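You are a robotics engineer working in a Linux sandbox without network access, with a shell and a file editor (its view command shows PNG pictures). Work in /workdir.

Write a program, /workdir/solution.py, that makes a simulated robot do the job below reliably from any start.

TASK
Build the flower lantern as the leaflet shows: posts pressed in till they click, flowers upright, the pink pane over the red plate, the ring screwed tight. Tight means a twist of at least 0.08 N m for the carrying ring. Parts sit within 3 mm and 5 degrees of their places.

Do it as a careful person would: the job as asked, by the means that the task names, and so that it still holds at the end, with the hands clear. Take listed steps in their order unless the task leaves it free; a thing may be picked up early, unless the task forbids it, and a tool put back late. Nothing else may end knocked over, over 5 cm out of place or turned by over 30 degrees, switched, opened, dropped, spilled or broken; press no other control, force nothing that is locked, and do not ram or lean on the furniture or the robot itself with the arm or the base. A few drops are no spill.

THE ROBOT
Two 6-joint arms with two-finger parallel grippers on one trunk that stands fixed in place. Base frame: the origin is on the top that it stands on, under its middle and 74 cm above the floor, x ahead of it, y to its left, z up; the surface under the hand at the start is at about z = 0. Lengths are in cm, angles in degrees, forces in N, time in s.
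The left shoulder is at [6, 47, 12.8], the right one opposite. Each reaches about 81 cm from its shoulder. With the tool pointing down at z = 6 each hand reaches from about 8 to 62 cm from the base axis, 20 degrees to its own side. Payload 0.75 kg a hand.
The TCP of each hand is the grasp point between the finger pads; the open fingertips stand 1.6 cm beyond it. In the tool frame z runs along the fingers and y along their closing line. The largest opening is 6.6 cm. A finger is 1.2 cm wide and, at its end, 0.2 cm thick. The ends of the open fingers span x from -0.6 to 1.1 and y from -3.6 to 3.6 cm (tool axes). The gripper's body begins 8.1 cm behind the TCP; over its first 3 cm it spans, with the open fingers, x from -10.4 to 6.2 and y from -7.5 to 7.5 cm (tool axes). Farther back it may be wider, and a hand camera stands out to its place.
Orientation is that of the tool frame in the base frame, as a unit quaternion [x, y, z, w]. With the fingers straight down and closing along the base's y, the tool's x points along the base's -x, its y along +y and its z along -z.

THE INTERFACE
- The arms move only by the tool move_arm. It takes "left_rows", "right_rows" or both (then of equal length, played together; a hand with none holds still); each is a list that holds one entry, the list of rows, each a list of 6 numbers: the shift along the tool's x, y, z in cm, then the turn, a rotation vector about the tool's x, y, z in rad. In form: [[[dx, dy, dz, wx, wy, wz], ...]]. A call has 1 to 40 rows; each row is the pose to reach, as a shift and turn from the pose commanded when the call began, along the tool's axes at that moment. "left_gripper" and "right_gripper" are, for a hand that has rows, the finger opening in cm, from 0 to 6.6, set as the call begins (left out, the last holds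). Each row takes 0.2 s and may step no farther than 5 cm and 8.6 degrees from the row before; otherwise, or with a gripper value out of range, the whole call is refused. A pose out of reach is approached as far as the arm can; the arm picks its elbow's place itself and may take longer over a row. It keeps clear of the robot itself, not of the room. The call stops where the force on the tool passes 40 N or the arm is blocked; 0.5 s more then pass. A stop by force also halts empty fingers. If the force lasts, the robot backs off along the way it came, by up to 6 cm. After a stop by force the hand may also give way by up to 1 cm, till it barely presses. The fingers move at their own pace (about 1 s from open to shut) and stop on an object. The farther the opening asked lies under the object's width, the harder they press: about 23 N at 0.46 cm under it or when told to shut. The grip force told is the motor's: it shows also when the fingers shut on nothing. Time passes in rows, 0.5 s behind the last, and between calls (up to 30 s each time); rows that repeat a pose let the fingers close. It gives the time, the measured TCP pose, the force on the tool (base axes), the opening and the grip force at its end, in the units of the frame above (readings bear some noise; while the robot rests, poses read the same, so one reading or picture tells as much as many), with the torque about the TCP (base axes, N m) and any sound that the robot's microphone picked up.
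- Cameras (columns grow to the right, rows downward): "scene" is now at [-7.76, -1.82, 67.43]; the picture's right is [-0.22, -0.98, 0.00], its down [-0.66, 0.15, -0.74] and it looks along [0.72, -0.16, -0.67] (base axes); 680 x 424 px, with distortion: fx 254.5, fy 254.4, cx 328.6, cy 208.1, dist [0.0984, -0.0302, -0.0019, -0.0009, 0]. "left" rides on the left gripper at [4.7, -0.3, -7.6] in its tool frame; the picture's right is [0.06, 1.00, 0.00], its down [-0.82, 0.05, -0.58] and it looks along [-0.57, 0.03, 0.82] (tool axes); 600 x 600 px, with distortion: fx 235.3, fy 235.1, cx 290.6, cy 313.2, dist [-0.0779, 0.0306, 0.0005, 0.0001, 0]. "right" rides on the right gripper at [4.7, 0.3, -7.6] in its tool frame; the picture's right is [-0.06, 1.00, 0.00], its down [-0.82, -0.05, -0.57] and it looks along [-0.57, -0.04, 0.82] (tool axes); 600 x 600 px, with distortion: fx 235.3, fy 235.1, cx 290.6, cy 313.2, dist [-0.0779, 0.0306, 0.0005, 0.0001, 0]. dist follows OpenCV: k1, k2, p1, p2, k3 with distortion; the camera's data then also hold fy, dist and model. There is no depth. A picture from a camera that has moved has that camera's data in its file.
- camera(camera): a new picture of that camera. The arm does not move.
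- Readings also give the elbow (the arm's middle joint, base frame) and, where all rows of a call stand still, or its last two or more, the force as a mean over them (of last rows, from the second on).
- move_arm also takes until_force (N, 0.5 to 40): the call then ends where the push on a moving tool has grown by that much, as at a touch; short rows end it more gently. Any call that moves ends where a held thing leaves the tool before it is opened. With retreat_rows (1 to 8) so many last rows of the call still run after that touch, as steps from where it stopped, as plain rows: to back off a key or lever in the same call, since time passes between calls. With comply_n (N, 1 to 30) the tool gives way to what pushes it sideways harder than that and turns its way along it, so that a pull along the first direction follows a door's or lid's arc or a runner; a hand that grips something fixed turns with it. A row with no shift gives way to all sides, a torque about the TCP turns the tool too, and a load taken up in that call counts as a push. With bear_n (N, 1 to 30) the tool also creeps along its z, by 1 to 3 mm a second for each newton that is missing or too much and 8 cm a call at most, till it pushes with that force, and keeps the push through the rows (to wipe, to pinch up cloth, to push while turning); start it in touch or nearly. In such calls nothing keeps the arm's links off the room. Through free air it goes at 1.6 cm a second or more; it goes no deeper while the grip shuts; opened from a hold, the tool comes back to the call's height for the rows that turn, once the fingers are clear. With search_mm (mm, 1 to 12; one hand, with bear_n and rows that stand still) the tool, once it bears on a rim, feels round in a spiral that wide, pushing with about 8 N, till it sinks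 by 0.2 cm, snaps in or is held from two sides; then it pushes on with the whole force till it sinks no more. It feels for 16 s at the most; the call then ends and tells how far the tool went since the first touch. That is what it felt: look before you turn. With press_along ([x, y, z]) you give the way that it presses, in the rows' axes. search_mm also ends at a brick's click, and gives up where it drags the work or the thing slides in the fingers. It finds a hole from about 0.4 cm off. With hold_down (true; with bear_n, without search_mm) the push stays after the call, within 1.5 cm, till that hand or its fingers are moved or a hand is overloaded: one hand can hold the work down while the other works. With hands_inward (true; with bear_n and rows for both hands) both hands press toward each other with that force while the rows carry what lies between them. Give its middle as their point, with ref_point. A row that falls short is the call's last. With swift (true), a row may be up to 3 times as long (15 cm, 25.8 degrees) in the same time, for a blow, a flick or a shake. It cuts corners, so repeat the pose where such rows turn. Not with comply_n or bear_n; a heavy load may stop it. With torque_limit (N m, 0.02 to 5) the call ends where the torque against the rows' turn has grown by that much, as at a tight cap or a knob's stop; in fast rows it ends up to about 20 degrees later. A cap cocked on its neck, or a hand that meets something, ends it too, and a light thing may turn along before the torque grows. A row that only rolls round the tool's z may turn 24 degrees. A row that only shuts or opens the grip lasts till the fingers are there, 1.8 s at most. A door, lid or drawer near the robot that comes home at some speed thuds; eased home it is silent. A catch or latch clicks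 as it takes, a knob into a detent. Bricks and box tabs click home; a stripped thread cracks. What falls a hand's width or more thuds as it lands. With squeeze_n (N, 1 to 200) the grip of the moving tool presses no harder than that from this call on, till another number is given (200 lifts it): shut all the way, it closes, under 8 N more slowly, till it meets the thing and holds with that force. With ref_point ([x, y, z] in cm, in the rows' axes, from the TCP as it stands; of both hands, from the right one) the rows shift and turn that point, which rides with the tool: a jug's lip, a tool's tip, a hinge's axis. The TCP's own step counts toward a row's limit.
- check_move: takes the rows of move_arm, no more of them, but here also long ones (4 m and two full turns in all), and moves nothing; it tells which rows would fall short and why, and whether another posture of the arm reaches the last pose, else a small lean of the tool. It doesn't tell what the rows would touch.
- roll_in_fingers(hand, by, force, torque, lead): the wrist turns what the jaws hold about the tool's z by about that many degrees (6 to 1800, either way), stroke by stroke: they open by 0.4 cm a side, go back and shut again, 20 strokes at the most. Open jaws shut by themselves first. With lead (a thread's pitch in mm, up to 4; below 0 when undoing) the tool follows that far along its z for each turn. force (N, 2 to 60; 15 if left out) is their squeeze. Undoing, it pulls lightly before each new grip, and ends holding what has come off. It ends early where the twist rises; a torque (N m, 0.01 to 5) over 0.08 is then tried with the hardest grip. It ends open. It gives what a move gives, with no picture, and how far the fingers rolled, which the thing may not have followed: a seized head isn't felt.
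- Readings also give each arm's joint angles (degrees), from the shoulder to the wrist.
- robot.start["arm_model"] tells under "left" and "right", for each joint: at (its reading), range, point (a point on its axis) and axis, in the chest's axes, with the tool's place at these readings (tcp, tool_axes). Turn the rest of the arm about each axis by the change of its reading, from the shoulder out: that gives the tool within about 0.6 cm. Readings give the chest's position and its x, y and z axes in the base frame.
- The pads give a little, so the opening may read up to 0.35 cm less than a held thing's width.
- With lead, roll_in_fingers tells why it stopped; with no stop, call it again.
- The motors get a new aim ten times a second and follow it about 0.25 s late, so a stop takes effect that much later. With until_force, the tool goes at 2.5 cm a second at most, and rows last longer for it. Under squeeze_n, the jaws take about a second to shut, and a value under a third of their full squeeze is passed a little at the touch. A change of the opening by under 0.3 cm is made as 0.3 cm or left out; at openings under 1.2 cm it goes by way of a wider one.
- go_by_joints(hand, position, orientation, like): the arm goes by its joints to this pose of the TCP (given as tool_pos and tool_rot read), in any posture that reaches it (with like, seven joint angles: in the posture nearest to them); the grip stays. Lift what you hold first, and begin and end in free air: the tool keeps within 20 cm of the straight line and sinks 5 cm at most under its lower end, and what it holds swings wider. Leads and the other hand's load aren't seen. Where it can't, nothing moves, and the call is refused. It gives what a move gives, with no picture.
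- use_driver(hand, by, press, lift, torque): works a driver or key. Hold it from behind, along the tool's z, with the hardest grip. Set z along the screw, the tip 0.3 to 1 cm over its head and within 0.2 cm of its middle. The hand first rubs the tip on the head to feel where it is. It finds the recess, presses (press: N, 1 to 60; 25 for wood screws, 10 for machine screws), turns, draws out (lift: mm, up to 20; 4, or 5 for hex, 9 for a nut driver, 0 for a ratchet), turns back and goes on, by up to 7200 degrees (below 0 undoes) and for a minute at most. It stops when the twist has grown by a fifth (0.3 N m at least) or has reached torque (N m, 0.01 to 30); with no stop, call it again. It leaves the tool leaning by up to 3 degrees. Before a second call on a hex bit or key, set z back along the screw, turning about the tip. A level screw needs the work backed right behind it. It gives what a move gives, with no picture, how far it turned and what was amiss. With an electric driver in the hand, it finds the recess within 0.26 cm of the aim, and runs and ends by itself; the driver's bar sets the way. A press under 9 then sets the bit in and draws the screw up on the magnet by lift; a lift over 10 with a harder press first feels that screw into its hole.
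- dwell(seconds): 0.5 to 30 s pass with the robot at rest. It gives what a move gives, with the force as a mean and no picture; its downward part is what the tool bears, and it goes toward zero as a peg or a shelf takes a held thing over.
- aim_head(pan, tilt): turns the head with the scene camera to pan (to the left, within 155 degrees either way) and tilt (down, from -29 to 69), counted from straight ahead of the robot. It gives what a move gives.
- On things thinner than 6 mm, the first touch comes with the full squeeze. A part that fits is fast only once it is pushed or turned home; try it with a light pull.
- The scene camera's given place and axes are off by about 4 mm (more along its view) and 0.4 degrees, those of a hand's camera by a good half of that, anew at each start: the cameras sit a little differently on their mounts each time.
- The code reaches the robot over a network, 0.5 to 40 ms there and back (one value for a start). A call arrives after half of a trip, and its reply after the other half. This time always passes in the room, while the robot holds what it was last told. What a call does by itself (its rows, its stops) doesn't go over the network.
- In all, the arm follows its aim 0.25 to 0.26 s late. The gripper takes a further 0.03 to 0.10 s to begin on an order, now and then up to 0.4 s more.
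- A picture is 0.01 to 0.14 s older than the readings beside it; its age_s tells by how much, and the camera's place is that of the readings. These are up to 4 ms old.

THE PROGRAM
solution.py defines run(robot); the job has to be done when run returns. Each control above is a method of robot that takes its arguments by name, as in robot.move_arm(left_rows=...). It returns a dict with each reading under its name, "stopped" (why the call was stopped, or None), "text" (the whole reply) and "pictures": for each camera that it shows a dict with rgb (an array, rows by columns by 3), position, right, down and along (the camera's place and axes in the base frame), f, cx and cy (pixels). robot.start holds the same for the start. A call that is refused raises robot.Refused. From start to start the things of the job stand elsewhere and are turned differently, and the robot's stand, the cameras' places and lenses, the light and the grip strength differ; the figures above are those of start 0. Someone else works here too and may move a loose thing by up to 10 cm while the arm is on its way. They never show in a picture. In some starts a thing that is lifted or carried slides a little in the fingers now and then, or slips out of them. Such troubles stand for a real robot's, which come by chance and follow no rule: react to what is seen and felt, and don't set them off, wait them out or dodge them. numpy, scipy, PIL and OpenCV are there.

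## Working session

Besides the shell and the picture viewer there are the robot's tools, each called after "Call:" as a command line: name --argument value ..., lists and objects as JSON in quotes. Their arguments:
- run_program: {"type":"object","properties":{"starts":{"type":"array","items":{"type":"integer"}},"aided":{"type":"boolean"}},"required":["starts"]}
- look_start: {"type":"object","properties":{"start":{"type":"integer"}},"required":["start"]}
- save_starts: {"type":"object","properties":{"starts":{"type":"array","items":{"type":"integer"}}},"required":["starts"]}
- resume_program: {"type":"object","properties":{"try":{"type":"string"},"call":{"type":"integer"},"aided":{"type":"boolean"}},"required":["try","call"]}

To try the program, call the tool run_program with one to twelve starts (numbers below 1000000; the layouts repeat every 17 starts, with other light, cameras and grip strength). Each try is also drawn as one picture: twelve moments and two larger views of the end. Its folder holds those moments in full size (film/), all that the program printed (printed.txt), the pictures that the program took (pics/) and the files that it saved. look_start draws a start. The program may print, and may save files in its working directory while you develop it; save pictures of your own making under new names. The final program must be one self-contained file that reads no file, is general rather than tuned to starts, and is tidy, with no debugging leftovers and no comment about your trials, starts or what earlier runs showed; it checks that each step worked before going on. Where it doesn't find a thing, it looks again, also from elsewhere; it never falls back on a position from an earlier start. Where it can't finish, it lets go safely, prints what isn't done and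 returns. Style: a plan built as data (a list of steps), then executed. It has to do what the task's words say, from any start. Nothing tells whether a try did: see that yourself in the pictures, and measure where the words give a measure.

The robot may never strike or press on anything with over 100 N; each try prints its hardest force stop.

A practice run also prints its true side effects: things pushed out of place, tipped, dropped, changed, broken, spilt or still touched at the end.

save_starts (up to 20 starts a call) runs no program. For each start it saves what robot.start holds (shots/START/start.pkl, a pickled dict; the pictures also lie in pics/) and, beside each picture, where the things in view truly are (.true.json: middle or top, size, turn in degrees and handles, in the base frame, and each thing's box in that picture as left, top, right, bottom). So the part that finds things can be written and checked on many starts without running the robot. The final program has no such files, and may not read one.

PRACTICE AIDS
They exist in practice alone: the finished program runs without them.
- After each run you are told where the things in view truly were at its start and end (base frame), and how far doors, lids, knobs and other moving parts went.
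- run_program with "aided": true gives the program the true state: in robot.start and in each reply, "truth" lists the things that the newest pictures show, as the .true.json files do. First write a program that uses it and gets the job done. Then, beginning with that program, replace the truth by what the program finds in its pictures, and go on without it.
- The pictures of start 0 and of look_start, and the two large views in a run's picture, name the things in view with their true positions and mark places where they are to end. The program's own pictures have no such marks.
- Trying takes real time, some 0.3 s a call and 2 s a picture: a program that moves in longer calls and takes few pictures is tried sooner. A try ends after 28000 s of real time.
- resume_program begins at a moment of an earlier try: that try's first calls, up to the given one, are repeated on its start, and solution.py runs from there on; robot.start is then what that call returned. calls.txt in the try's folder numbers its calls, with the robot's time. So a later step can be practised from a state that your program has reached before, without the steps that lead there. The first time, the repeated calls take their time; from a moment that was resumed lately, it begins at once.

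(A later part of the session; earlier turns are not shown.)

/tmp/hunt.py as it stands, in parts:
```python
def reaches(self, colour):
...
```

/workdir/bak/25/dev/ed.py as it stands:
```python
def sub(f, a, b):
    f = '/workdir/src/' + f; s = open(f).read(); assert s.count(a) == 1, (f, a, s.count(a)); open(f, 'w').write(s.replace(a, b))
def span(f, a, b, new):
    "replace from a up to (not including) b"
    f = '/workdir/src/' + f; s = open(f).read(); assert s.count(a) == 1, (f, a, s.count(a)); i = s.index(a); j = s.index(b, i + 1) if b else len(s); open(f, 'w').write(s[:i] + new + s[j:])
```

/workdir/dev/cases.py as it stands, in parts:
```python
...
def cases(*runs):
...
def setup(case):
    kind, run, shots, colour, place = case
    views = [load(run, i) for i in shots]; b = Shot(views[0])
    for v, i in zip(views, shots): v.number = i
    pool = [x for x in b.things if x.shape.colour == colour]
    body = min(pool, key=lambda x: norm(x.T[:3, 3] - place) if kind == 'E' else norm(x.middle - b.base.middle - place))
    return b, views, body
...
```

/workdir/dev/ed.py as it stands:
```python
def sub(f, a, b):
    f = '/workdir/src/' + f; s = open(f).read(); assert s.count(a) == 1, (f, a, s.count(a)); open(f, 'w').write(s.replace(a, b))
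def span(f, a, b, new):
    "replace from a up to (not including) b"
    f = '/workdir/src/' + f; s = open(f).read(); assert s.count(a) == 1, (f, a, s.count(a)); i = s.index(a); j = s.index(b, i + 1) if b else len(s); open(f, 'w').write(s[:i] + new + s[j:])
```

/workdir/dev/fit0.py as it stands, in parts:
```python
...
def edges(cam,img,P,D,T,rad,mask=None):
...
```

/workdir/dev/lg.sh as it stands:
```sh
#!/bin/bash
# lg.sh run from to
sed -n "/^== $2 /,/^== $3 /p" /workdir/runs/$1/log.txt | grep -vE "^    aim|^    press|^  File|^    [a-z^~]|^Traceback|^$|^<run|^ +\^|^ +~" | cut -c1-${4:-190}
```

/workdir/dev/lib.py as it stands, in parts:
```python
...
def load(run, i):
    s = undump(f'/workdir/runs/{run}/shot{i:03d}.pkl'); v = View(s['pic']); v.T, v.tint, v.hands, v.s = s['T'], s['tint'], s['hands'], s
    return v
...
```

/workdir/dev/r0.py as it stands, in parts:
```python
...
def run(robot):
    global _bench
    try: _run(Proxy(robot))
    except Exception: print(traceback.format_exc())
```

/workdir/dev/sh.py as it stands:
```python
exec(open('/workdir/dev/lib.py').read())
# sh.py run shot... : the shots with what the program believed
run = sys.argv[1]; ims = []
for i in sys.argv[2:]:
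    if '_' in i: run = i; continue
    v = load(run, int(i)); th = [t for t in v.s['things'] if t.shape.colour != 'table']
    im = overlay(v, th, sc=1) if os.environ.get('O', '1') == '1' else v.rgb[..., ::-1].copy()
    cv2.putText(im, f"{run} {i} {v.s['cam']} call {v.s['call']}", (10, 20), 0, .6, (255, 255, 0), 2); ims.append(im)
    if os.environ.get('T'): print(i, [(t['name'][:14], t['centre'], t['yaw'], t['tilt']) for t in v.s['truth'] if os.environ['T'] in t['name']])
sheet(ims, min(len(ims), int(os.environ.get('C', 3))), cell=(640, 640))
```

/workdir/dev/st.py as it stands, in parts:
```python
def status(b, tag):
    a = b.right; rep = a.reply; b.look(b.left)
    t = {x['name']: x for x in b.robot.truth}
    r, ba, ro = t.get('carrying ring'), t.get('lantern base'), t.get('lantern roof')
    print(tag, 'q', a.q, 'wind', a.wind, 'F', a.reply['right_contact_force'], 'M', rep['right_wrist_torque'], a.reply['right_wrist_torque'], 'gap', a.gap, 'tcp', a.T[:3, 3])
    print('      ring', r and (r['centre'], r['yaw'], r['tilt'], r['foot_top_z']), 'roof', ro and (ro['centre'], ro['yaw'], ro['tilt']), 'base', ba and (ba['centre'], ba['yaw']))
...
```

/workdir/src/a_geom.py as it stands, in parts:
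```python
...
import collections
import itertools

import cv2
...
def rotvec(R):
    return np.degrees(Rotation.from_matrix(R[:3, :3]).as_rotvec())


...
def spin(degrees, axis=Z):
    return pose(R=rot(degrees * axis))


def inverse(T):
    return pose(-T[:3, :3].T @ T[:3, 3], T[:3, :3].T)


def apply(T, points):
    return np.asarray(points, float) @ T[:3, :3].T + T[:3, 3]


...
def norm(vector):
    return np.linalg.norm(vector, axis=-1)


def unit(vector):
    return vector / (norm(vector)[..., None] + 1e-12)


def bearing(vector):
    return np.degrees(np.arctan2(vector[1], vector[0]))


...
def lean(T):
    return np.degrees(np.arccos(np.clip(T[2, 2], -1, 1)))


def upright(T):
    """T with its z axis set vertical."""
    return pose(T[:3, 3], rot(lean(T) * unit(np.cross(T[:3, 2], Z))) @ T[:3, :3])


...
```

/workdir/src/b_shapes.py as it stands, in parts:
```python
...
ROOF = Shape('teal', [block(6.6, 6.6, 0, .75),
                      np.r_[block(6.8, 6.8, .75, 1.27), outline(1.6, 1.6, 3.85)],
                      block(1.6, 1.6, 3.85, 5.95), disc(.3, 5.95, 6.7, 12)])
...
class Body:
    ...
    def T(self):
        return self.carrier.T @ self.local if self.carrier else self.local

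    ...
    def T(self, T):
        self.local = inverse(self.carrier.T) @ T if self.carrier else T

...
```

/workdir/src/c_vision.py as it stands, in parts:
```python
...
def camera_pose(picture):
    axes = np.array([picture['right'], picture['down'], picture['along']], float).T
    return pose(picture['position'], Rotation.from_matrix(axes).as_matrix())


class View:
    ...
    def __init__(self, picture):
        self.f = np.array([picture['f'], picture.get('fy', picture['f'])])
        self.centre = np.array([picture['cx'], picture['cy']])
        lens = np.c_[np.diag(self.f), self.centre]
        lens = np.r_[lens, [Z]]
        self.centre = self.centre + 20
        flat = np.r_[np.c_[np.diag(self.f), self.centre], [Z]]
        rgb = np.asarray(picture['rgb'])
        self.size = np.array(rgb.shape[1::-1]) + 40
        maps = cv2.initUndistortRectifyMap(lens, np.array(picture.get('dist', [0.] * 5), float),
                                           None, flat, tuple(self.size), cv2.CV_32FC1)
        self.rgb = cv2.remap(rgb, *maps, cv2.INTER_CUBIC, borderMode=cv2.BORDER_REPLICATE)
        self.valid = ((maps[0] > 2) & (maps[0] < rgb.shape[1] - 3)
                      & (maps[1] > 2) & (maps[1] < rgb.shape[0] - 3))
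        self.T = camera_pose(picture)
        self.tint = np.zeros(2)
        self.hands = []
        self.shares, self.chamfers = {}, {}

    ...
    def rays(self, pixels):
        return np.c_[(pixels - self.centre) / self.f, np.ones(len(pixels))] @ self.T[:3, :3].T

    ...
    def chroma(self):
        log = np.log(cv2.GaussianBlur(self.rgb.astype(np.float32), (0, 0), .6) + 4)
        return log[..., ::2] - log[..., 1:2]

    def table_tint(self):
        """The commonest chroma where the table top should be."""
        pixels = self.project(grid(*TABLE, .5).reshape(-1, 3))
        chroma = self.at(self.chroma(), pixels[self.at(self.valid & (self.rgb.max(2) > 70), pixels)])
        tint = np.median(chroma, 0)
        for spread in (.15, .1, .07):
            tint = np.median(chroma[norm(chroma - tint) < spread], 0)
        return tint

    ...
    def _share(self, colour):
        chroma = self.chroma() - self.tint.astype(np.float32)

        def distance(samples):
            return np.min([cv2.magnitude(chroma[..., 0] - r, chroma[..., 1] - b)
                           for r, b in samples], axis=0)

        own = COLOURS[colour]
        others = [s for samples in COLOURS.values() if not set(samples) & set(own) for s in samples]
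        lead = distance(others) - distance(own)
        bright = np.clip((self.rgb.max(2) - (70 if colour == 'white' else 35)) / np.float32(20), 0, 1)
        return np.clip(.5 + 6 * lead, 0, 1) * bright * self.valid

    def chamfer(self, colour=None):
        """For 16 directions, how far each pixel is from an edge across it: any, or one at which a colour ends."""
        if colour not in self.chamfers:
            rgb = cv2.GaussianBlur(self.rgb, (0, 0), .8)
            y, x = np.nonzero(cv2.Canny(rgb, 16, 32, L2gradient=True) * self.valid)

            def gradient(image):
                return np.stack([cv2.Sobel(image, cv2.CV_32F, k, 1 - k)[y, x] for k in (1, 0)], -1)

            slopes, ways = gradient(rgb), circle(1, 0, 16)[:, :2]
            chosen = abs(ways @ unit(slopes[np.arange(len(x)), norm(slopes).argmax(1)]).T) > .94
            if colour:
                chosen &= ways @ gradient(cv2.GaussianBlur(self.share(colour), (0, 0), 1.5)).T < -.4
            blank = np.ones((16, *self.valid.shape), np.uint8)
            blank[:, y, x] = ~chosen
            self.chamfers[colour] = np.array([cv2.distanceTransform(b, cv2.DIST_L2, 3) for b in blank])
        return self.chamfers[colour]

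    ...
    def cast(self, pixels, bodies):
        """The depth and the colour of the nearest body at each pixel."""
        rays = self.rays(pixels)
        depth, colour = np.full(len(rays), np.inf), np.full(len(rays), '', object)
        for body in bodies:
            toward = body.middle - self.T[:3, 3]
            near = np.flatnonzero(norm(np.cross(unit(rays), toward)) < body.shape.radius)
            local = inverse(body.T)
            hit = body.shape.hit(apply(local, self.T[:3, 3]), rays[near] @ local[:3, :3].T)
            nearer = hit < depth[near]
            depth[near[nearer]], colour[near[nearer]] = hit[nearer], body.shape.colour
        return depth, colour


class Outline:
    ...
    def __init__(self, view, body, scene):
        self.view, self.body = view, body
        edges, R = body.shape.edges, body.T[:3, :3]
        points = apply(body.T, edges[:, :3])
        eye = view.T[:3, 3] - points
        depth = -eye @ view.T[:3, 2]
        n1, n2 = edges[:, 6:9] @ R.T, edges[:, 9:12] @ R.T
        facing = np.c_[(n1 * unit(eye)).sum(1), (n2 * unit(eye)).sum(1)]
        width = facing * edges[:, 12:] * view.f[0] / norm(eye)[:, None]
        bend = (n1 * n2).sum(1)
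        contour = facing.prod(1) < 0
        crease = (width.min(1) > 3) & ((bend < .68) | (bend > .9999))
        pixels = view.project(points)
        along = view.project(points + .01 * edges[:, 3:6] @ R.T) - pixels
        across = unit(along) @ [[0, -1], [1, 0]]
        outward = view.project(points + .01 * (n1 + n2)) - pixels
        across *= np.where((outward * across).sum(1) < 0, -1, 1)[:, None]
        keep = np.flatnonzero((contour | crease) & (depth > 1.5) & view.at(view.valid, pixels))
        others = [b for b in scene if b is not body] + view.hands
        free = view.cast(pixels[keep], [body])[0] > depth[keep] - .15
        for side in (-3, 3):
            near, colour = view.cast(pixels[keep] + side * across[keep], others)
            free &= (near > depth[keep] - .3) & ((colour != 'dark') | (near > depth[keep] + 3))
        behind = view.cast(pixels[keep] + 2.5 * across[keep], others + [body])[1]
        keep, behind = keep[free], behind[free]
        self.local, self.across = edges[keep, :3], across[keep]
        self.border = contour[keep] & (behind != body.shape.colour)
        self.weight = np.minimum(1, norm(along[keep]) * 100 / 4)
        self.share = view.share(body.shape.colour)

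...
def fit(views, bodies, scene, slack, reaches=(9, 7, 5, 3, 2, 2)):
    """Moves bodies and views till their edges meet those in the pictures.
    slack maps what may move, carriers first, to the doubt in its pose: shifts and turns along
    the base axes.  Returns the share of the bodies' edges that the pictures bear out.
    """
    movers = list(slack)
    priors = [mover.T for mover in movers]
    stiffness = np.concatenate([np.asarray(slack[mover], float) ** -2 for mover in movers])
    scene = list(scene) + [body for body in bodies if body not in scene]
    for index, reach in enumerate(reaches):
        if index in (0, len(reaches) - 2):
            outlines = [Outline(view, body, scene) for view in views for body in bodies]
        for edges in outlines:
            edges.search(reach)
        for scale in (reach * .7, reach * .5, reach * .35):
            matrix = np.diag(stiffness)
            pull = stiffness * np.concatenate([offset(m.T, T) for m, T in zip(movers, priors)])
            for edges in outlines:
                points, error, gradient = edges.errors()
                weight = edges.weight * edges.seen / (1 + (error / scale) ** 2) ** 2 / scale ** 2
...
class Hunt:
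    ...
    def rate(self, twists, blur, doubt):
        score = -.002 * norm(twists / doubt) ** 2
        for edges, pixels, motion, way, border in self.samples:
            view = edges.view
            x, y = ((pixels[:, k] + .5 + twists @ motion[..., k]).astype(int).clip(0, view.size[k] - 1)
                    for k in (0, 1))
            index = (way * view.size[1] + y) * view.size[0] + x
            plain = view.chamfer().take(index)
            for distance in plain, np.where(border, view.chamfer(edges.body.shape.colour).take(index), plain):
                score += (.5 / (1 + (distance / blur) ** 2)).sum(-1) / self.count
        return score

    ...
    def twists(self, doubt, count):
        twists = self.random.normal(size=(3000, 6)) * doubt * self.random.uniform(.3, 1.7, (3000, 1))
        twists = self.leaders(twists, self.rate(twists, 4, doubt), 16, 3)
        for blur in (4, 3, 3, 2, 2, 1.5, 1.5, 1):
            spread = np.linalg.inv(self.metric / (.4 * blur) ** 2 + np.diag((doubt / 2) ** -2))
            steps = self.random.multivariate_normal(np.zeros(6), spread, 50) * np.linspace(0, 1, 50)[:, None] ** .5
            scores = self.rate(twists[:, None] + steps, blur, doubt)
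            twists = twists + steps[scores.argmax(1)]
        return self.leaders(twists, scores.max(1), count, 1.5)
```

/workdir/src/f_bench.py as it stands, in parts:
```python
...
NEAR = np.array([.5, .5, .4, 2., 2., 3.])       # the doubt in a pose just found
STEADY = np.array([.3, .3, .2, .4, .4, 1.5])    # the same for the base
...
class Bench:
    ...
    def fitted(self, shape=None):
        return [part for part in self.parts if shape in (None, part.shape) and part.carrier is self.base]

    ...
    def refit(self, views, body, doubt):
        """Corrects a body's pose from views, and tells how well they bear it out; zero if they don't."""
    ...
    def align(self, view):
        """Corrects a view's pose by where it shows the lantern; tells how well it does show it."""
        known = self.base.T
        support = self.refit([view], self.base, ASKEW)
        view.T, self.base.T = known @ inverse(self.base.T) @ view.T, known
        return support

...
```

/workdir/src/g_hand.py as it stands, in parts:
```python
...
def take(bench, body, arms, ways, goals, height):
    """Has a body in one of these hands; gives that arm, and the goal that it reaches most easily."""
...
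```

```bash
cd /workdir; cat > /tmp/p.py <<'E'
exec(open('/workdir/dev/cases.py').read())
import cProfile, pstats
cs = [c for c in cases('032_start18')][::5]
def print(*a, **k): pass
S = [(c, *setup(c)) for c in cs]
def go():
  for c, b, views, body in S:
    if c[0] == 'C': b.align(views[1]) if len(views) == 2 else b.refit(views, b.base, STEADY)
    b.refit(views, body, NEAR)
cProfile.run('go()', '/tmp/prof'); sys.stdout.write('%d cases\n' % len(S)); pstats.Stats('/tmp/prof').sort_stats('cumtime').print_stats(28)
E
python /tmp/p.py 2>&1 | cut -c1-150 | grep -v "^$"
```

```text
14 cases
Sun Dec 27 14:54:31 2026    /tmp/prof
         5581441 function calls (5566222 primitive calls) in 22.202 seconds
   Ordered by: cumulative time
   List reduced from 226 to 28 due to restriction <28>
   ncalls  tottime  percall  cumtime  percall filename:lineno(function)
        1    0.000    0.000   22.202   22.202 {built-in method builtins.exec}
        1    0.000    0.000   22.202   22.202 <string>:1(<module>)
        1    0.000    0.000   22.202   22.202 /tmp/p.py:6(go)
       25    0.002    0.000   22.201    0.888 /workdir/src/f_bench.py:141(refit)
       88    0.001    0.000   15.592    0.177 /workdir/src/f_bench.py:143(rated)
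       88    0.163    0.002   15.569    0.177 /workdir/src/c_vision.py:210(fit)
      403    0.186    0.000   13.416    0.033 /workdir/src/c_vision.py:136(__init__)
     1612    1.127    0.001   10.232    0.006 /workdir/src/c_vision.py:119(cast)
        6    0.000    0.000    7.679    1.280 /workdir/src/f_bench.py:164(align)
       16    0.037    0.002    5.321    0.333 /workdir/src/c_vision.py:288(twists)
      144    0.187    0.001    5.151    0.036 /workdir/src/c_vision.py:268(rate)
      774    0.238    0.000    4.512    0.006 /workdir/src/c_vision.py:91(chamfer)
   182499    2.721    0.000    2.721    0.000 {method 'reduce' of 'numpy.ufunc' objects}
      431    0.003    0.000    2.635    0.006 /workdir/src/c_vision.py:72(share)
       35    0.178    0.005    2.632    0.075 /workdir/src/c_vision.py:78(_share)
    32240    1.722    0.000    2.306    0.000 /workdir/src/b_shapes.py:73(hit)
      720    2.100    0.003    2.100    0.003 {distanceTransform}
    67342    0.140    0.000    1.672    0.000 /workdir/src/a_geom.py:63(norm)
       70    0.482    0.007    1.488    0.021 /workdir/src/c_vision.py:81(distance)
      646    0.160    0.000    1.296    0.002 /workdir/src/c_vision.py:166(search)
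       16    0.009    0.001    1.269    0.079 /workdir/src/c_vision.py:250(__init__)
    33494    0.327    0.000    1.123    0.000 /workdir/src/a_geom.py:67(unit)
    20275    1.068    0.000    1.068    0.000 {built-in method numpy.array}
87888/72669    0.113    0.000    1.036    0.000 /workdir/src/b_shapes.py:118(T)
```

```bash
cd /workdir; cat > /tmp/e.py <<'E'
exec(open('/workdir/dev/ed.py').read())
span('c_vision.py', "        rays = self.rays(pixels)\n        depth, colour", "        return depth, colour", '''        eye, rays = self.T[:3, 3], self.rays(pixels)
        ways, depth, colour = unit(rays), np.full(len(rays), np.inf), np.full(len(rays), '', object)
        for body in bodies:
            toward = body.middle - eye
            near = np.flatnonzero(toward @ toward - (ways @ toward) ** 2 < body.shape.radius ** 2)
            if len(near):
                local = inverse(body.T)
                hit = body.shape.hit(apply(local, eye), rays[near] @ local[:3, :3].T)
                nearer = hit < depth[near]
                depth[near[nearer]], colour[near[nearer]] = hit[nearer], body.shape.colour
''')
span('c_vision.py', "        others = [b for b in scene if b is not body] + view.hands", "        self.weight = ", '''        keep = keep[view.cast(pixels[keep], [body])[0] > depth[keep] - .15]
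        inside, outside = (pixels[keep] + side * across[keep] for side in (-3, 3))
        others = [b for b in scene if b is not body] + view.hands
        near, colour = (a.reshape(2, -1) for a in view.cast(np.r_[inside, outside], others))
        free = ((near > depth[keep] - .3) & ((colour != 'dark') | (near > depth[keep] + 3))).all(0)
        alike = (colour[1] == body.shape.colour) | (view.cast(outside, [body])[0] < near[1])
        self.border = (contour[keep] & ~alike)[free]
        keep = keep[free]
        self.local, self.across = edges[keep, :3], across[keep]
''')
sub('c_vision.py', "        if index in (0, len(reaches) - 2):\n", "        if index == 0 or (index == len(reaches) - 2 and reaches[0] > 3):\n")
sub('c_vision.py', "np.array([cv2.distanceTransform(b, cv2.DIST_L2, 3) for b in blank])", "np.array([cv2.distanceTransform(b, cv2.DIST_L2, 3).clip(0, 99) for b in blank])")
sub('c_vision.py', '''        chroma = self.chroma() - self.tint.astype(np.float32)

        def distance(samples):
            return np.min([cv2.magnitude(chroma[..., 0] - r, chroma[..., 1] - b)
                           for r, b in samples], axis=0)
''', '''        red, blue = cv2.split(self.chroma() - self.tint.astype(np.float32))

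        def distance(samples):
            return functools.reduce(np.minimum, (cv2.magnitude(red - r, blue - b) for r, b in samples))
''')
sub('c_vision.py', "(self.rgb.max(2) - (70", "(self.brightness - (70")
sub('c_vision.py', "(self.rgb.max(2) > 70)", "(self.brightness > 70)")
sub('c_vision.py', "        self.T = camera_pose(picture)\n", "        self.brightness = np.max(cv2.split(self.rgb), 0).astype(np.float32)\n        self.T = camera_pose(picture)\n")
sub('c_vision.py', "/ np.float32(20), 0, 1)", "/ 20, 0, 1)")
sub('a_geom.py', "import itertools\n", "import functools\nimport itertools\n")
E
python /tmp/e.py; python /tmp/p.py 2>&1 | cut -c1-150 | grep -v "^$" | head -20
```

```text
14 cases
Sun Dec 27 14:54:59 2026    /tmp/prof
         1256727 function calls (1252564 primitive calls) in 13.203 seconds
   Ordered by: cumulative time
   List reduced from 229 to 28 due to restriction <28>
   ncalls  tottime  percall  cumtime  percall filename:lineno(function)
        1    0.000    0.000   13.203   13.203 {built-in method builtins.exec}
        1    0.000    0.000   13.203   13.203 <string>:1(<module>)
        1    0.000    0.000   13.203   13.203 /tmp/p.py:6(go)
       25    0.002    0.000   13.203    0.528 /workdir/src/f_bench.py:141(refit)
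       18    0.045    0.003    7.104    0.395 /workdir/src/c_vision.py:289(twists)
      162    0.274    0.002    6.915    0.043 /workdir/src/c_vision.py:269(rate)
      828    0.299    0.000    6.102    0.007 /workdir/src/c_vision.py:91(chamfer)
       92    0.002    0.000    5.800    0.063 /workdir/src/f_bench.py:143(rated)
       92    0.161    0.002    5.777    0.063 /workdir/src/c_vision.py:211(fit)
        6    0.000    0.000    3.665    0.611 /workdir/src/f_bench.py:164(align)
      281    0.095    0.000    2.677    0.010 /workdir/src/c_vision.py:137(__init__)
      768    2.237    0.003    2.237    0.003 {distanceTransform}
    18081    1.516    0.000    1.516    0.000 {built-in method numpy.array}
      311    0.001    0.000    1.310    0.004 /workdir/src/c_vision.py:73(share)
```

```bash
cd /workdir; cat > /tmp/e.py <<'E'
exec(open('/workdir/dev/ed.py').read())
sub('c_vision.py', "np.array([cv2.distanceTransform(b, cv2.DIST_L2, 3).clip(0, 99) for b in blank])", "np.array([cv2.distanceTransform(mask, cv2.DIST_L1, 3, dstType=cv2.CV_8U)\n                                              for mask in blank])")
sub('c_vision.py', "        score = -.002 * norm(twists / doubt) ** 2\n", "        score, credit = -.002 * norm(twists / doubt) ** 2, .5 / (1 + (np.arange(256) / blur) ** 2) / self.count\n")
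sub('c_vision.py', """            for distance in plain, np.where(border, view.chamfer(edges.body.shape.colour).take(index), plain):
                score += (.5 / (1 + (distance / blur) ** 2)).sum(-1) / self.count
""", """            tinted = np.where(border, view.chamfer(edges.body.shape.colour).take(index), plain)
            score += (credit[plain] + credit[tinted]).sum(-1)
""")
sub('c_vision.py', "self.rate(twists, 4, doubt)", "self.rate(twists, 5, doubt)")
sub('c_vision.py', "for blur in (4, 3, 3, 2, 2, 1.5, 1.5, 1):", "for blur in (5, 4, 3, 3, 2, 2, 1.5, 1.2):")
sub('c_vision.py', "self.metric / (.4 * blur) ** 2", "self.metric / (blur / 3) ** 2")
E
python /tmp/e.py; python /tmp/p.py 2>&1 | cut -c1-150 | grep -v "^$" | sed -n 3p
cat > /tmp/rb.py <<'E'
exec(open('/workdir/dev/cases.py').read())
cv2.setNumThreads(1)
pr = print
def print(*a, **k): pass
exec(os.environ.get('X', ''))
cs = [c for c in cases('032') if c[0] == 'C' and c[3] == 'gold' and '17' not in c[1]]; E = []
for c in cs:
    b, views, ring = setup(c)
    if ring.carrier is b.base: continue
    b.align(views[1]); r = b.refit(views, ring, NEAR)
    s = fit(views, b.framework + [ring], b.things, {b.base: STEADY, ring: NEAR, views[1]: STEADY}, (5, 3, 2, 2))
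    tr = {t['name']: t for v in views for t in v.s['truth']}; t, ro = tr.get('carrying ring'), tr.get('lantern roof')
    if not t or not ro: continue
    roof = b.fitted(ROOF)[0]; hand = views[0].s['arms']['right']['T']
    est = roof.T[:3, :3].T @ (ring.middle - roof.middle); est = upright(roof.T)[:3, :3] @ est
    err = est - np.subtract(t['centre'], ro['centre']); x = unit(hand[:3, 0] * [1, 1, 0]); y = np.cross(Z, x)
    e = [err @ x, err @ y, err[2]]; E.append(e)
    le = rotvec(roof.T[:3, :3].T @ ring.T[:3, :3] @ spin(-bearing((inverse(roof.T) @ ring.T)[:3, 0]))[:3, :3])
    if os.environ.get('V'): pr(c[1][-2:], c[2], 'r %.2f %.2f' % (r, s), np.array(e), 'lean %.1f true %s' % (lean(inverse(roof.T) @ ring.T), t['tilt']), 'q5 %.0f' % views[0].s['arms']['right']['q'][5])
E = np.array(E); pr(len(E), 'mean', E.mean(0), 'sd', E.std(0))
E
V=1 python /tmp/rb.py
```

```text
         1241542 function calls (1237540 primitive calls) in 10.171 seconds
18 [103, 104] r 0.62 0.82 [ 0.03 -0.08 -0.04] lean 2.1 true 2 q5 -90
18 [105, 106] r 0.62 0.83 [-0.14  0.03  0.06] lean 3.0 true 3 q5 -88
18 [107, 108] r 0.46 0.77 [-0.31  0.04 -0.11] lean 4.6 true 6 q5 92
18 [109, 110] r 0.58 0.80 [-0.19  0.   -0.11] lean 6.7 true 6 q5 92
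18 [111, 112] r 0.51 0.80 [-0.03  0.05  0.06] lean 6.2 true 4 q5 -88
18 [113, 114] r 0.46 0.67 [-0.11  0.05  0.01] lean 4.5 true 0 q5 92
19 [112, 113] r 0.60 0.82 [-0.12  0.03  0.  ] lean 0.9 true 3 q5 -90
19 [114, 115] r 0.66 0.85 [-0.18  0.06  0.1 ] lean 1.9 true 1 q5 -91
19 [116, 117] r 0.58 0.82 [-0.09  0.09  0.03] lean 3.2 true 0 q5 88
22 [115, 116] r 0.62 0.83 [-0.03 -0.04  0.05] lean 2.4 true 2 q5 -90
22 [117, 118] r 0.60 0.82 [ 0.16 -0.08 -0.11] lean 2.9 true 1 q5 -89
22 [119, 120] r 0.58 0.78 [-0.07  0.11 -0.06] lean 3.1 true 0 q5 91
23 [112, 113] r 0.54 0.77 [-0.04 -0.    0.05] lean 3.4 true 2 q5 -90
23 [114, 115] r 0.63 0.79 [ 0.01 -0.01  0.02] lean 2.5 true 2 q5 -86
23 [116, 117] r 0.55 0.76 [0.05 0.07 0.06] lean 3.6 true 1 q5 94
23 [118, 119] r 0.55 0.77 [-0.05  0.14 -0.03] lean 4.7 true 1 q5 94
23 [120, 121] r 0.53 0.77 [ 0.01  0.01 -0.01] lean 5.1 true 2 q5 -87
23 [122, 123] r 0.51 0.76 [ 0.11  0.03 -0.  ] lean 5.2 true 1 q5 93
23 [124, 125] r 0.53 0.78 [ 0.05 -0.    0.09] lean 2.7 true 1 q5 94
23 [126, 127] r 0.54 0.75 [ 0.04  0.08 -0.02] lean 2.6 true 2 q5 -86
23 [128, 129] r 0.54 0.75 [0.02 0.03 0.08] lean 5.2 true 2 q5 94
23 [130, 131] r 0.53 0.75 [0.03 0.03 0.07] lean 1.5 true 2 q5 94
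23 [132, 133] r 0.53 0.76 [-0.02  0.03 -0.03] lean 3.8 true 2 q5 -87
23 [134, 135] r 0.56 0.77 [ 0.05  0.04 -0.01] lean 2.9 true 1 q5 93
29 [104, 105] r 0.57 0.79 [ 0.15 -0.01 -0.01] lean 2.3 true 1 q5 -90
29 [106, 107] r 0.54 0.79 [0.04 0.11 0.02] lean 3.6 true 1 q5 -94
29 [108, 109] r 0.56 0.76 [-0.02  0.17  0.03] lean 3.7 true 0 q5 86
30 [103, 104] r 0.59 0.82 [-0.04  0.05  0.12] lean 1.2 true 2 q5 -90
30 [105, 106] r 0.65 0.83 [-0.04  0.08  0.05] lean 2.0 true 2 q5 -89
30 [107, 108] r 0.55 0.81 [-0.13 -0.05 -0.03] lean 1.9 true 5 q5 91
30 [109, 110] r 0.56 0.80 [-0.03 -0.16 -0.  ] lean 5.1 true 5 q5 91
30 [111, 112] r 0.65 0.83 [-0.09  0.02  0.1 ] lean 4.3 true 4 q5 -88
30 [113, 114] r 0.52 0.79 [0.05 0.03 0.06] lean 1.2 true 0 q5 92
31 [109, 110] r 0.64 0.79 [ 0.21 -0.05 -0.02] lean 2.7 true 1 q5 -90
31 [111, 112] r 0.67 0.81 [0.04 0.03 0.02] lean 2.0 true 0 q5 -91
31 [113, 114] r 0.47 0.79 [-0.27  0.07 -0.15] lean 2.9 true 3 q5 89
31 [115, 116] r 0.61 0.80 [ 0.    0.03 -0.09] lean 4.6 true 2 q5 89
31 [117, 118] r 0.60 0.78 [ 0.17 -0.01 -0.02] lean 4.3 true 2 q5 -91
31 [119, 120] r 0.50 0.79 [-0.13  0.19 -0.17] lean 9.6 true 1 q5 89
31 [121, 122] r 0.54 0.79 [-0.14  0.02 -0.14] lean 4.1 true 0 q5 89
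31 [123, 124] r 0.60 0.78 [-0.04 -0.03  0.11] lean 4.1 true 0 q5 -91
31 [125, 126] r 0.54 0.79 [ 0.15 -0.04  0.12] lean 3.8 true 0 q5 89
33 [108, 109] r 0.53 0.79 [-0.05  0.03  0.1 ] lean 1.0 true 1 q5 -89
33 [110, 111] r 0.56 0.79 [ 0.11 -0.03 -0.02] lean 2.8 true 2 q5 -88
33 [112, 113] r 0.56 0.78 [-0.02  0.1  -0.01] lean 3.8 true 1 q5 92
33 [114, 115] r 0.54 0.78 [0.02 0.01 0.15] lean 3.7 true 1 q5 92
33 [116, 117] r 0.53 0.78 [ 0.09 -0.12  0.07] lean 3.7 true 2 q5 -88
33 [118, 119] r 0.59 0.79 [-0.12  0.1  -0.04] lean 3.4 true 0 q5 92
48 mean [-0.02  0.03  0.01] sd [0.11 0.07 0.07]
```

```bash
cd /workdir; sed -i 's/^    le = rotvec.*$/    nut = upright(roof.T)[:3, :3] @ roof.T[:3, :3].T @ (ring.T[:3, 3] - roof.middle) - (np.subtract(t["centre"], ro["centre"]) - 2.13 * Z)\n    if t["tilt"] <= 1: N.append([nut @ x, nut @ y, nut[2]])/; s/; E = \[\]$/; E = []; N = []/' /tmp/rb.py; echo 'N = np.array(N); pr(len(N), "nut", N.mean(0), N.std(0))' >> /tmp/rb.py; python /tmp/rb.py; for r in 23 31; do bash dev/lg.sh 032_start$r above_ring ring | grep -E "nut|dip|turned|rel" | cut -c1-170; done
```

```text
48 mean [-0.02  0.03  0.01] sd [0.11 0.07 0.07]
24 nut [-0.09  0.07  0.02] [0.12 0.11 0.08]
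  rel gold [ 0.5  -0.02 21.49] lean 4.8 err [-0.1   0.38 -0.01] tilt 2 foot [20.5, 24.9] base [39.5, -10.8, 1.2] -178.0
  nut [ 0.49 -0.2   0.72]
  rel gold [-0.09  0.15 21.49] lean 4.0 err [-0.09  0.35 -0.01] tilt 2 foot [20.5, 24.9] base [39.5, -10.8, 1.2] -178.0
  nut [-0.03 -0.01  0.71]
  dip [ 0.07 -0.09  0.02] [5.0, 5.1, 12.6] [ 0.13  1.5  -0.17 -0.07  0.21 -0.01]
  turned [ 0.15 -0.11  0.03] [-0.4, -0.7, 5.7] [ 0.12  1.28  0.23 -0.14  0.27  0.58]
  rel gold [-0.07  0.08 20.77] lean 4.8 err [ 0.13 -0.12 -0.03] tilt 1 foot [19.8, 24.2] base [39.5, -10.8, 1.2] -178.0
  nut [-0.01  0.1   0.  ]
  rel gold [-0.17 -0.1  21.27] lean 4.6 err [ 0.13 -0.2  -0.13] tilt 1 foot [20.4, 24.7] base [39.5, -10.8, 1.2] -178.0
  nut [-0.07 -0.03  0.5 ]
  rel gold [ 0.2  -0.2  21.44] lean 4.5 err [-0.1   0.3  -0.06] tilt 2 foot [20.4, 24.9] base [39.5, -10.8, 1.2] -178.0
  nut [ 0.2  -0.31  0.66]
  dip [0.22 0.22 0.04] [-11.9, -12.7, 0.1] [ 0.07  0.79  1.1  -0.14 -0.7  -0.06]
  turned [ 0.69 -0.21  0.05] [-5.1, -8.5, 2.8] [ 0.61  0.65  1.37 -0.01 -0.74  0.38]
  rel gold [ 0.26  0.02 20.8 ] lean 3.8 err [-0.04 -0.08 -0.1 ] tilt 1 foot [19.9, 24.3] base [39.5, -10.8, 1.2] -178.0
  nut [0.42 0.06 0.03]
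  rel gold [ 0.4   0.23 21.27] lean 4.4 err [-0.   -0.07 -0.03] tilt 1 foot [20.3, 24.7] base [39.5, -10.8, 1.2] -178.0
  nut [0.59 0.36 0.49]
  rel gold [ 0.12  0.21 21.52] lean 5.8 err [ 0.02  0.31 -0.08] tilt 2 foot [20.5, 25.0] base [39.5, -10.8, 1.2] -178.0
  nut [0.11 0.02 0.75]
  dip [-0.19 -0.17  0.06] [0.4, 1.0, 11.3] [ 0.05  1.67 -0.37 -0.1  -0.01  0.54]
  turned [-0.32 -0.    0.04] [8.3, 10.4, 17.7] [-0.28  1.47 -0.09 -0.18  0.11  0.65]
  rel gold [-0.56  0.15 20.73] lean 3.0 err [ 0.14 -0.25 -0.07] tilt 2 foot [19.8, 24.2] base [39.5, -10.8, 1.2] -178.0
  nut [-0.49  0.27 -0.05]
  rel gold [-0.79 -0.02 20.95] lean 3.2 err [ 0.11 -0.12 -0.05] tilt 2 foot [20.0, 24.4] base [39.5, -10.8, 1.2] -178.0
  nut [-0.73  0.09  0.17]
  rel gold [ 0.24 -0.2  21.05] lean 4.2 err [-0.06  0.3  -0.05] tilt 2 foot [20.0, 24.5] base [39.5, -10.8, 1.2] -178.0
  nut [ 0.19 -0.35  0.27]
  dip [ 0.01  0.15 -0.11] [-7.5, -7.0, 2.4] [-0.13  0.88  0.64  0.37 -0.39 -0.08]
  turned [ 0.32 -0.12 -0.24] [8.9, 8.2, 13.5] [ 0.32  0.7   0.69  0.3  -0.35  0.35]
  rel gold [-0.06  0.01 20.45] lean 4.2 err [-0.06 -0.19 -0.15] tilt 1 foot [19.6, 23.9] base [39.5, -10.8, 1.2] -178.0
  nut [ 0.08 -0.14 -0.32]
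  rel gold [ 0.02  0.18 22.07] lean 1.0 err [-0.08  0.18 -0.03] tilt 1 foot [21.1, 25.5] base [39.4, -11.5, 1.2] 91.0
  nut [0.15 0.04 1.29]
  rel gold [ 0.    0.08 21.42] lean 1.6 err [ 0.    0.18 -0.08] tilt 0 foot [20.5, 24.8] base [39.4, -11.5, 1.2] 91.0
  nut [ 0.11 -0.04  0.64]
  dip [-0.1  -0.06  0.03] [1.3, 1.6, 10.0] [-0.01  1.57 -0.26 -0.09  0.35  0.02]
  turned [-0.04 -0.08 -0.02] [-7.0, -5.5, 1.5] [-0.18  1.14  0.39 -0.35  0.15  0.39]
  rel gold [-0.09  0.09 20.79] lean 3.9 err [ 0.21 -0.21 -0.11] tilt 3 foot [19.8, 24.3] base [39.4, -11.5, 1.2] 91.0
  nut [-0.18  0.07  0.01]
  rel gold [-0.09 -0.07 21.08] lean 4.0 err [ 0.21 -0.17 -0.12] tilt 2 foot [20.2, 24.6] base [39.4, -11.5, 1.2] 91.0
  nut [-0.2  -0.05  0.31]
  rel gold [ 0.   -0.22 21.61] lean 5.3 err [ 0.    0.08 -0.09] tilt 2 foot [20.7, 25.1] base [39.4, -11.5, 1.2] 91.0
  nut [ 0.08 -0.15  0.84]
  dip [0.16 0.2  0.04] [-9.6, -9.7, -2.4] [-0.04  1.36  0.14  0.02 -0.17 -0.08]
  turned [ 0.55 -0.27  0.03] [-11.9, -13.2, -3.1] [ 0.24  1.07  0.6   0.03 -0.35  0.31]
  rel gold [ 0.43 -0.09 20.79] lean 5.2 err [ 0.13 -0.19 -0.11] tilt 1 foot [19.9, 24.2] base [39.4, -11.5, 1.2] 91.0
  nut [ 0.42 -0.14  0.02]
  rel gold [ 0.45 -0.07 21.17] lean 4.4 err [ 0.25 -0.17 -0.03] tilt 0 foot [20.2, 24.5] base [39.4, -11.5, 1.2] 91.0
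  nut [ 0.39 -0.05  0.4 ]
  rel gold [ 0.11 -0.33 21.3 ] lean 5.3 err [ 0.01  0.07 -0.1 ] tilt 0 foot [20.4, 24.7] base [39.4, -11.5, 1.2] 91.0
  nut [ 0.09 -0.27  0.53]
  dip [-0.03 -0.09  0.05] [-10.2, -11.8, 0.5] [-0.01  1.59 -0.25  0.02  0.07  0.11]
  turned [ 0.32 -0.39 -0.29] [3.8, 2.3, 11.8] [-0.04  1.01  0.05  0.15  0.03  0.11]
  rel gold [ 0.09 -0.12 20.49] lean 4.6 err [ 0.19 -0.12 -0.01] tilt 0 foot [19.6, 23.9] base [39.4, -11.5, 1.2] 91.0
  nut [ 0.08 -0.18 -0.28]
```

```bash
cd /workdir; for r in runs/032_start{18,19,22,29,30,33} runs/023_*; do echo "## $r"; bash dev/lg.sh $(basename $r) above_ring ring | grep -E "dip|turned|rel" | awk '/dip|turned/{p=3} p>0{print; if (/rel/) p=0}' | sed -E 's/lean.*tilt/tilt/; s/base.*//' | cut -c1-110; done 2>/dev/null | head -120
```

```text
## runs/032_start18
  dip [ 0.03 -0.39 -0.06] [-6.7, -7.8, 1.9] [ 0.3   1.78 -0.77 -0.04  0.65  0.07]
  turned [ 0.02 -0.42 -0.06] [-10.0, -10.5, 0.1] [-0.17  1.47 -0.26 -0.34  0.22  0.02]
  rel gold [-0.03 -0.29 20.76] tilt 6 foot [19.7, 24.4] 
  dip [ 0.03 -0.04 -0.  ] [-9.0, -9.9, -1.8] [ 0.03  1.33  0.09 -0.16 -0.01 -0.29]
  turned [ 0.44 -0.28 -0.2 ] [2.4, 4.5, 8.4] [-0.18  0.64  0.87 -0.25 -0.5  -0.01]
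  rel gold [ 0.24 -0.08 20.48] tilt 0 foot [19.6, 23.9] 
## runs/032_start19
  dip [-0.23  0.06  0.04] [-10.0, -10.9, -1.9] [-0.15  1.57 -0.27 -0.07  0.49 -0.12]
  turned [-0.13 -0.23 -0.35] [15.1, 15.7, 15.5] [-0.24  1.36 -0.69 -0.23  0.92  0.25]
  rel gold [ 0.03 -0.08 20.47] tilt 0 foot [19.6, 23.9] 
## runs/032_start22
  dip [-0.06 -0.02 -0.02] [-10.7, -12.8, -2.5] [ 0.07  1.5  -0.22  0.11  0.11  0.24]
  turned [ 0.01 -0.27 -0.35] [1.3, 1.2, 5.8] [ 0.06  0.82  0.25  0.2  -0.25  0.51]
  rel gold [ 0.11 -0.24 20.46] tilt 0 foot [19.6, 23.9] 
## runs/032_start29
  dip [0.2  0.12 0.06] [0.0, 0.7, 9.1] [ 0.04  1.12  0.59 -0.07 -0.19  0.06]
  turned [ 0.14 -0.19 -0.31] [-2.8, -3.0, 4.1] [ 0.07  0.88  0.23 -0.1  -0.09  0.58]
  rel gold [-0.22 -0.21 20.48] tilt 0 foot [19.6, 23.9] 
## runs/032_start30
  dip [ 0.14  0.06 -0.01] [-2.9, -2.6, 4.4] [-0.01  1.4  -0.04 -0.12  0.03  0.02]
  turned [ 0.53 -0.75 -0.01] [-10.0, -10.7, -2.2] [ 0.21  1.12  0.43 -0.06 -0.38  0.38]
  rel gold [ 0.79 -0.62 20.75] tilt 5 foot [19.8, 24.4] 
  dip [-0.03  0.07 -0.17] [-9.9, -10.6, -2.0] [ 0.01  1.18  0.03 -0.19  0.19 -0.18]
  turned [ 0.26 -0.39 -0.23] [1.0, 0.6, 7.5] [-0.12  1.05  0.12 -0.38  0.03  0.26]
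  rel gold [ 0.18 -0.23 20.46] tilt 0 foot [19.6, 23.9] 
## runs/032_start33
  dip [ 0.05 -0.15  0.06] [-9.4, -11.7, -1.9] [-0.02  1.64 -0.32  0.11  0.32 -0.22]
  turned [-0.22  0.08  0.04] [9.2, 11.4, 15.4] [-0.07  1.34  0.15  0.07  0.26 -0.02]
  rel gold [-0.44  0.23 20.82] tilt 1 foot [19.9, 24.2] 
  dip [ 0.    0.08 -0.21] [-13.1, -14.5, -2.9] [-0.03  0.89  0.44  0.07 -0.51 -0.07]
  turned [ 0.   -0.11 -0.26] [-2.2, -4.8, 5.5] [ 0.45  0.63  0.75  0.02 -0.68  0.66]
  rel gold [-0.22  0.03 20.47] tilt 0 foot [19.6, 23.9] 
## runs/023_start0
## runs/023_start11
## runs/023_start3
## runs/023_start4
## runs/023_start7
## runs/023_start9
```

```bash
cd /workdir; grep -h "^  down" runs/032_*/log.txt | cut -c1-60 | sort -k5 | awk 'NR%3==1'; echo; for r in 17 25; do echo "## $r"; grep -nE "^== |^  (in|is_at|down|aimed|dip) " runs/032_start$r/log.txt | awk '/== above_(pink|blue)/{p=1} /== (pink|blue) /{p=0} p' | cut -c1-140; done
```

```text
  down [ 0.12 -0.    0.16 -0.23 -0.12 -0.18] [-0.7, 0.4, 4.9
  down [ 0.02  0.1   0.31  0.1  -0.05  0.03] [0.9, 0.2, 3.7]
  down [ 0.05 -0.03  0.02 -0.07 -0.06 -0.07] [0.9, -0.3, 5.1
  down [-0.05  0.07  0.21  0.13  0.01  0.12] [0.1, 2.1, 3.8]
  down [ 0.11 -0.05  0.18 -0.3  -0.37  0.3 ] [-0.6, 1.3, 3.1
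  down [-0.08  0.12  0.11  0.22  0.52 -0.1 ] [0.7, 0.6, 4.5]
  down [ 0.03 -0.07  0.28 -0.09  0.15 -0.45] [1.9, 1.6, 4.7]
  down [ 0.11 -0.06  0.3  -0.01 -0.22 -0.21] [-0.2, 4.0, 8.6
  down [ 0.01 -0.07  0.34 -0.36 -0.22 -0.11] [2.4, 1.4, 3.8]
  down [ 0.11 -0.01  0.36  0.13 -0.02 -0.03] [0.6, 0.8, 4.4]
  down [ 0.14 -0.06  0.48  0.16  0.08 -0.12] [0.2, 0.8, 4.1]
  down [-0.08  0.14  0.09 -0.07  0.02  0.03] [0.1, -0.8, 5.2
  down [-0.04 -0.05  0.11 -0.11  0.03  0.03] [1.4, 2.7, 5.3]

## 17
347:== above_blue call 362 clock 660 real 1532 cpu 219
358:  is_at [0.01 0.1  0.1  0.25 0.07 0.21]
362:  aimed [-0.03  0.01  0.78] [ 0.18  0.24 -0.08]
363:  dip [ 0.07  0.11 -0.55] [-4.9, -4.5, 2.1] [ 0.05  0.71 -0.01 -0.15 -0.    0.15]
364:  in [ 0.02 -0.04 -0.18 -0.2   0.37 -0.2 ] [-6.6, -7.3, -3.7] [ 0.22  0.45 -0.14 -0.19 -0.08 -0.03]
370:  is_at [ 0.08  0.02 -0.27 -0.24  0.07 -0.11]
371:  down [-0.02 -0.02  0.19 -0.2   0.15  0.04] [0.4, -0.9, 6.3] [ 0.09  0.64  0.56  0.31 -0.41 -0.33]
508:== above_pink call 546 clock 978 real 2207 cpu 288
519:  is_at [ 0.02  0.05  0.08 -0.14  0.09  0.02]
522:  aimed [-0.08  0.02  0.51] [-0.16  0.27 -0.  ]
523:  dip [-0.33  0.18 -0.54] [-6.8, -4.4, 0.6] [-0.07  1.06 -0.53 -0.61  0.64  0.38]
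524:  in [ 0.45  0.38  1.43  2.16 -1.16 -0.48] [-4.4, -6.4, 10.6] [ 0.7   1.89  0.07 -1.38  0.73  0.45]
530:  is_at [ 0.17  2.31  2.   15.89 -0.59  0.14]
541:  is_at [ 0.17  0.15 -0.12 -0.15 -0.76 -0.22]
548:  aimed [0.   0.07 0.17] [-0.47 -0.13 -0.04]
549:  dip [ 0.2   0.25 -0.22] [0.7, 0.8, 4.8] [-0.04  0.92  0.32  0.36  0.03 -0.09]
550:  dip [ 0.2   0.27 -0.57] [-3.9, -5.0, 3.1] [ 0.02  1.1   0.15  0.28 -0.12  0.11]
551:  in [ 0.02 -0.06  0.06 -0.35 -0.13  0.19] [-13.1, -10.6, -7.2] [-0.03  0.62  0.16  0.2  -0.31  0.19]
557:  is_at [ 0.05 -0.05  0.08 -0.43 -0.4   0.17]
558:  down [-0.02 -0.14  0.2  -0.35 -0.14  0.31] [-5.2, -2.5, -0.7] [-0.17  0.86  0.25  0.5  -0.25  0.01]
## 25
247:== above_blue call 298 clock 455 real 1068 cpu 109
258:  is_at [ 0.    0.02  0.13 -0.06  0.01 -0.24]
263:  aimed [ 0.03 -0.01  0.42] [-0.21 -0.11 -0.11]
264:  dip [ 0.09 -0.34 -0.12] [-4.7, -7.8, 3.4] [-0.02  1.67 -0.74  0.51  0.8  -0.03]
265:  dip [ 0.69 -0.6  -0.58] [-1.8, -7.1, 6.9] [ 0.46  1.71  0.22  1.1   0.73 -0.49]
266:  in [ 0.82 -0.14  0.57  0.64 -1.27 -0.47] [-6.6, -9.9, -0.3] [ 0.32  1.28 -0.35  0.93  0.84 -0.41]
272:  is_at [-2.62 -0.11  1.19  1.24 21.89 -0.95]
283:  is_at [ 0.24 -0.06 -0.12 -0.1  -0.13 -0.86]
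287:  aimed [ 0.04 -0.    0.28] [-0.51  0.02 -0.53]
288:  dip [ 0.02  0.01 -0.67] [-0.5, -1.4, 2.6] [-0.03  0.74 -0.23  0.29  0.13 -0.4 ]
289:  in [ 0.08 -0.07 -0.25 -0.14 -0.29 -0.3 ] [-6.0, -12.9, -3.9] [-0.2   0.61 -0.66  0.73 -0.05 -0.91]
295:  is_at [ 0.04 -0.04 -0.3  -0.21 -0.35 -0.03]
296:  down [ 0.11 -0.06  0.3  -0.01 -0.22 -0.21] [-0.2, 4.0, 8.6] [-0.09  0.82  0.36  0.06 -0.3  -0.03]
```

```bash
cd /workdir; O=0 T=base python dev/sh.py 032_start17 114 116 117 032_start25 56 58 59 | cut -c1-200; O=0 T=flower python - <<'E'
exec(open('/workdir/dev/lib.py').read())
for run,ii,c in (('032_start17',(114,116,118),'pink'),('032_start25',(56,58,60),'blue')):
    for i in ii:
        v=load(run,i); print(run,i,[(t['name'][:8],t['centre'],t['yaw'],t['tilt']) for t in v.s['truth'] if c in t['name'] or 'base' in t['name']])
E
```

```text
114 [('lantern base', [38.7, -11.3, 1.2], 89.0, 0)]
116 [('lantern base', [38.8, -11.1, 1.9], 89.0, 6)]
117 [('lantern base', [38.8, -11.1, 1.9], 89.0, 7)]
56 [('lantern base', [39.5, -11.1, 1.2], 0.0, 0)]
58 [('lantern base', [39.4, -11.1, 1.8], 0.0, 5)]
59 [('lantern base', [39.4, -11.1, 1.8], 0.0, 5)]
032_start17 114 [('lantern ', [38.7, -11.3, 1.2], 89.0, 0), ('pink flo', [43.4, -11.6, 20.6], 90.0, 4)]
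032_start17 116 [('lantern ', [38.8, -11.1, 1.9], 89.0, 6), ('pink flo', [43.5, -10.3, 18.5], 90.0, 13)]
032_start17 118 [('lantern ', [38.8, -11.3, 1.2], 89.0, 0), ('pink flo', [43.6, -10.0, 20.1], 89.0, 16)]
032_start25 56 [('lantern ', [39.5, -11.1, 1.2], 0.0, 0), ('blue flo', [39.2, -6.3, 20.6], 0.0, 4)]
032_start25 58 [('lantern ', [39.4, -11.1, 1.8], 0.0, 5), ('blue flo', [38.7, -6.5, 18.0], 0.0, 22)]
032_start25 60 [('lantern ', [39.5, -11.1, 1.2], 0.0, 0), ('blue flo', [38.8, -6.5, 20.4], 0.0, 21)]
```

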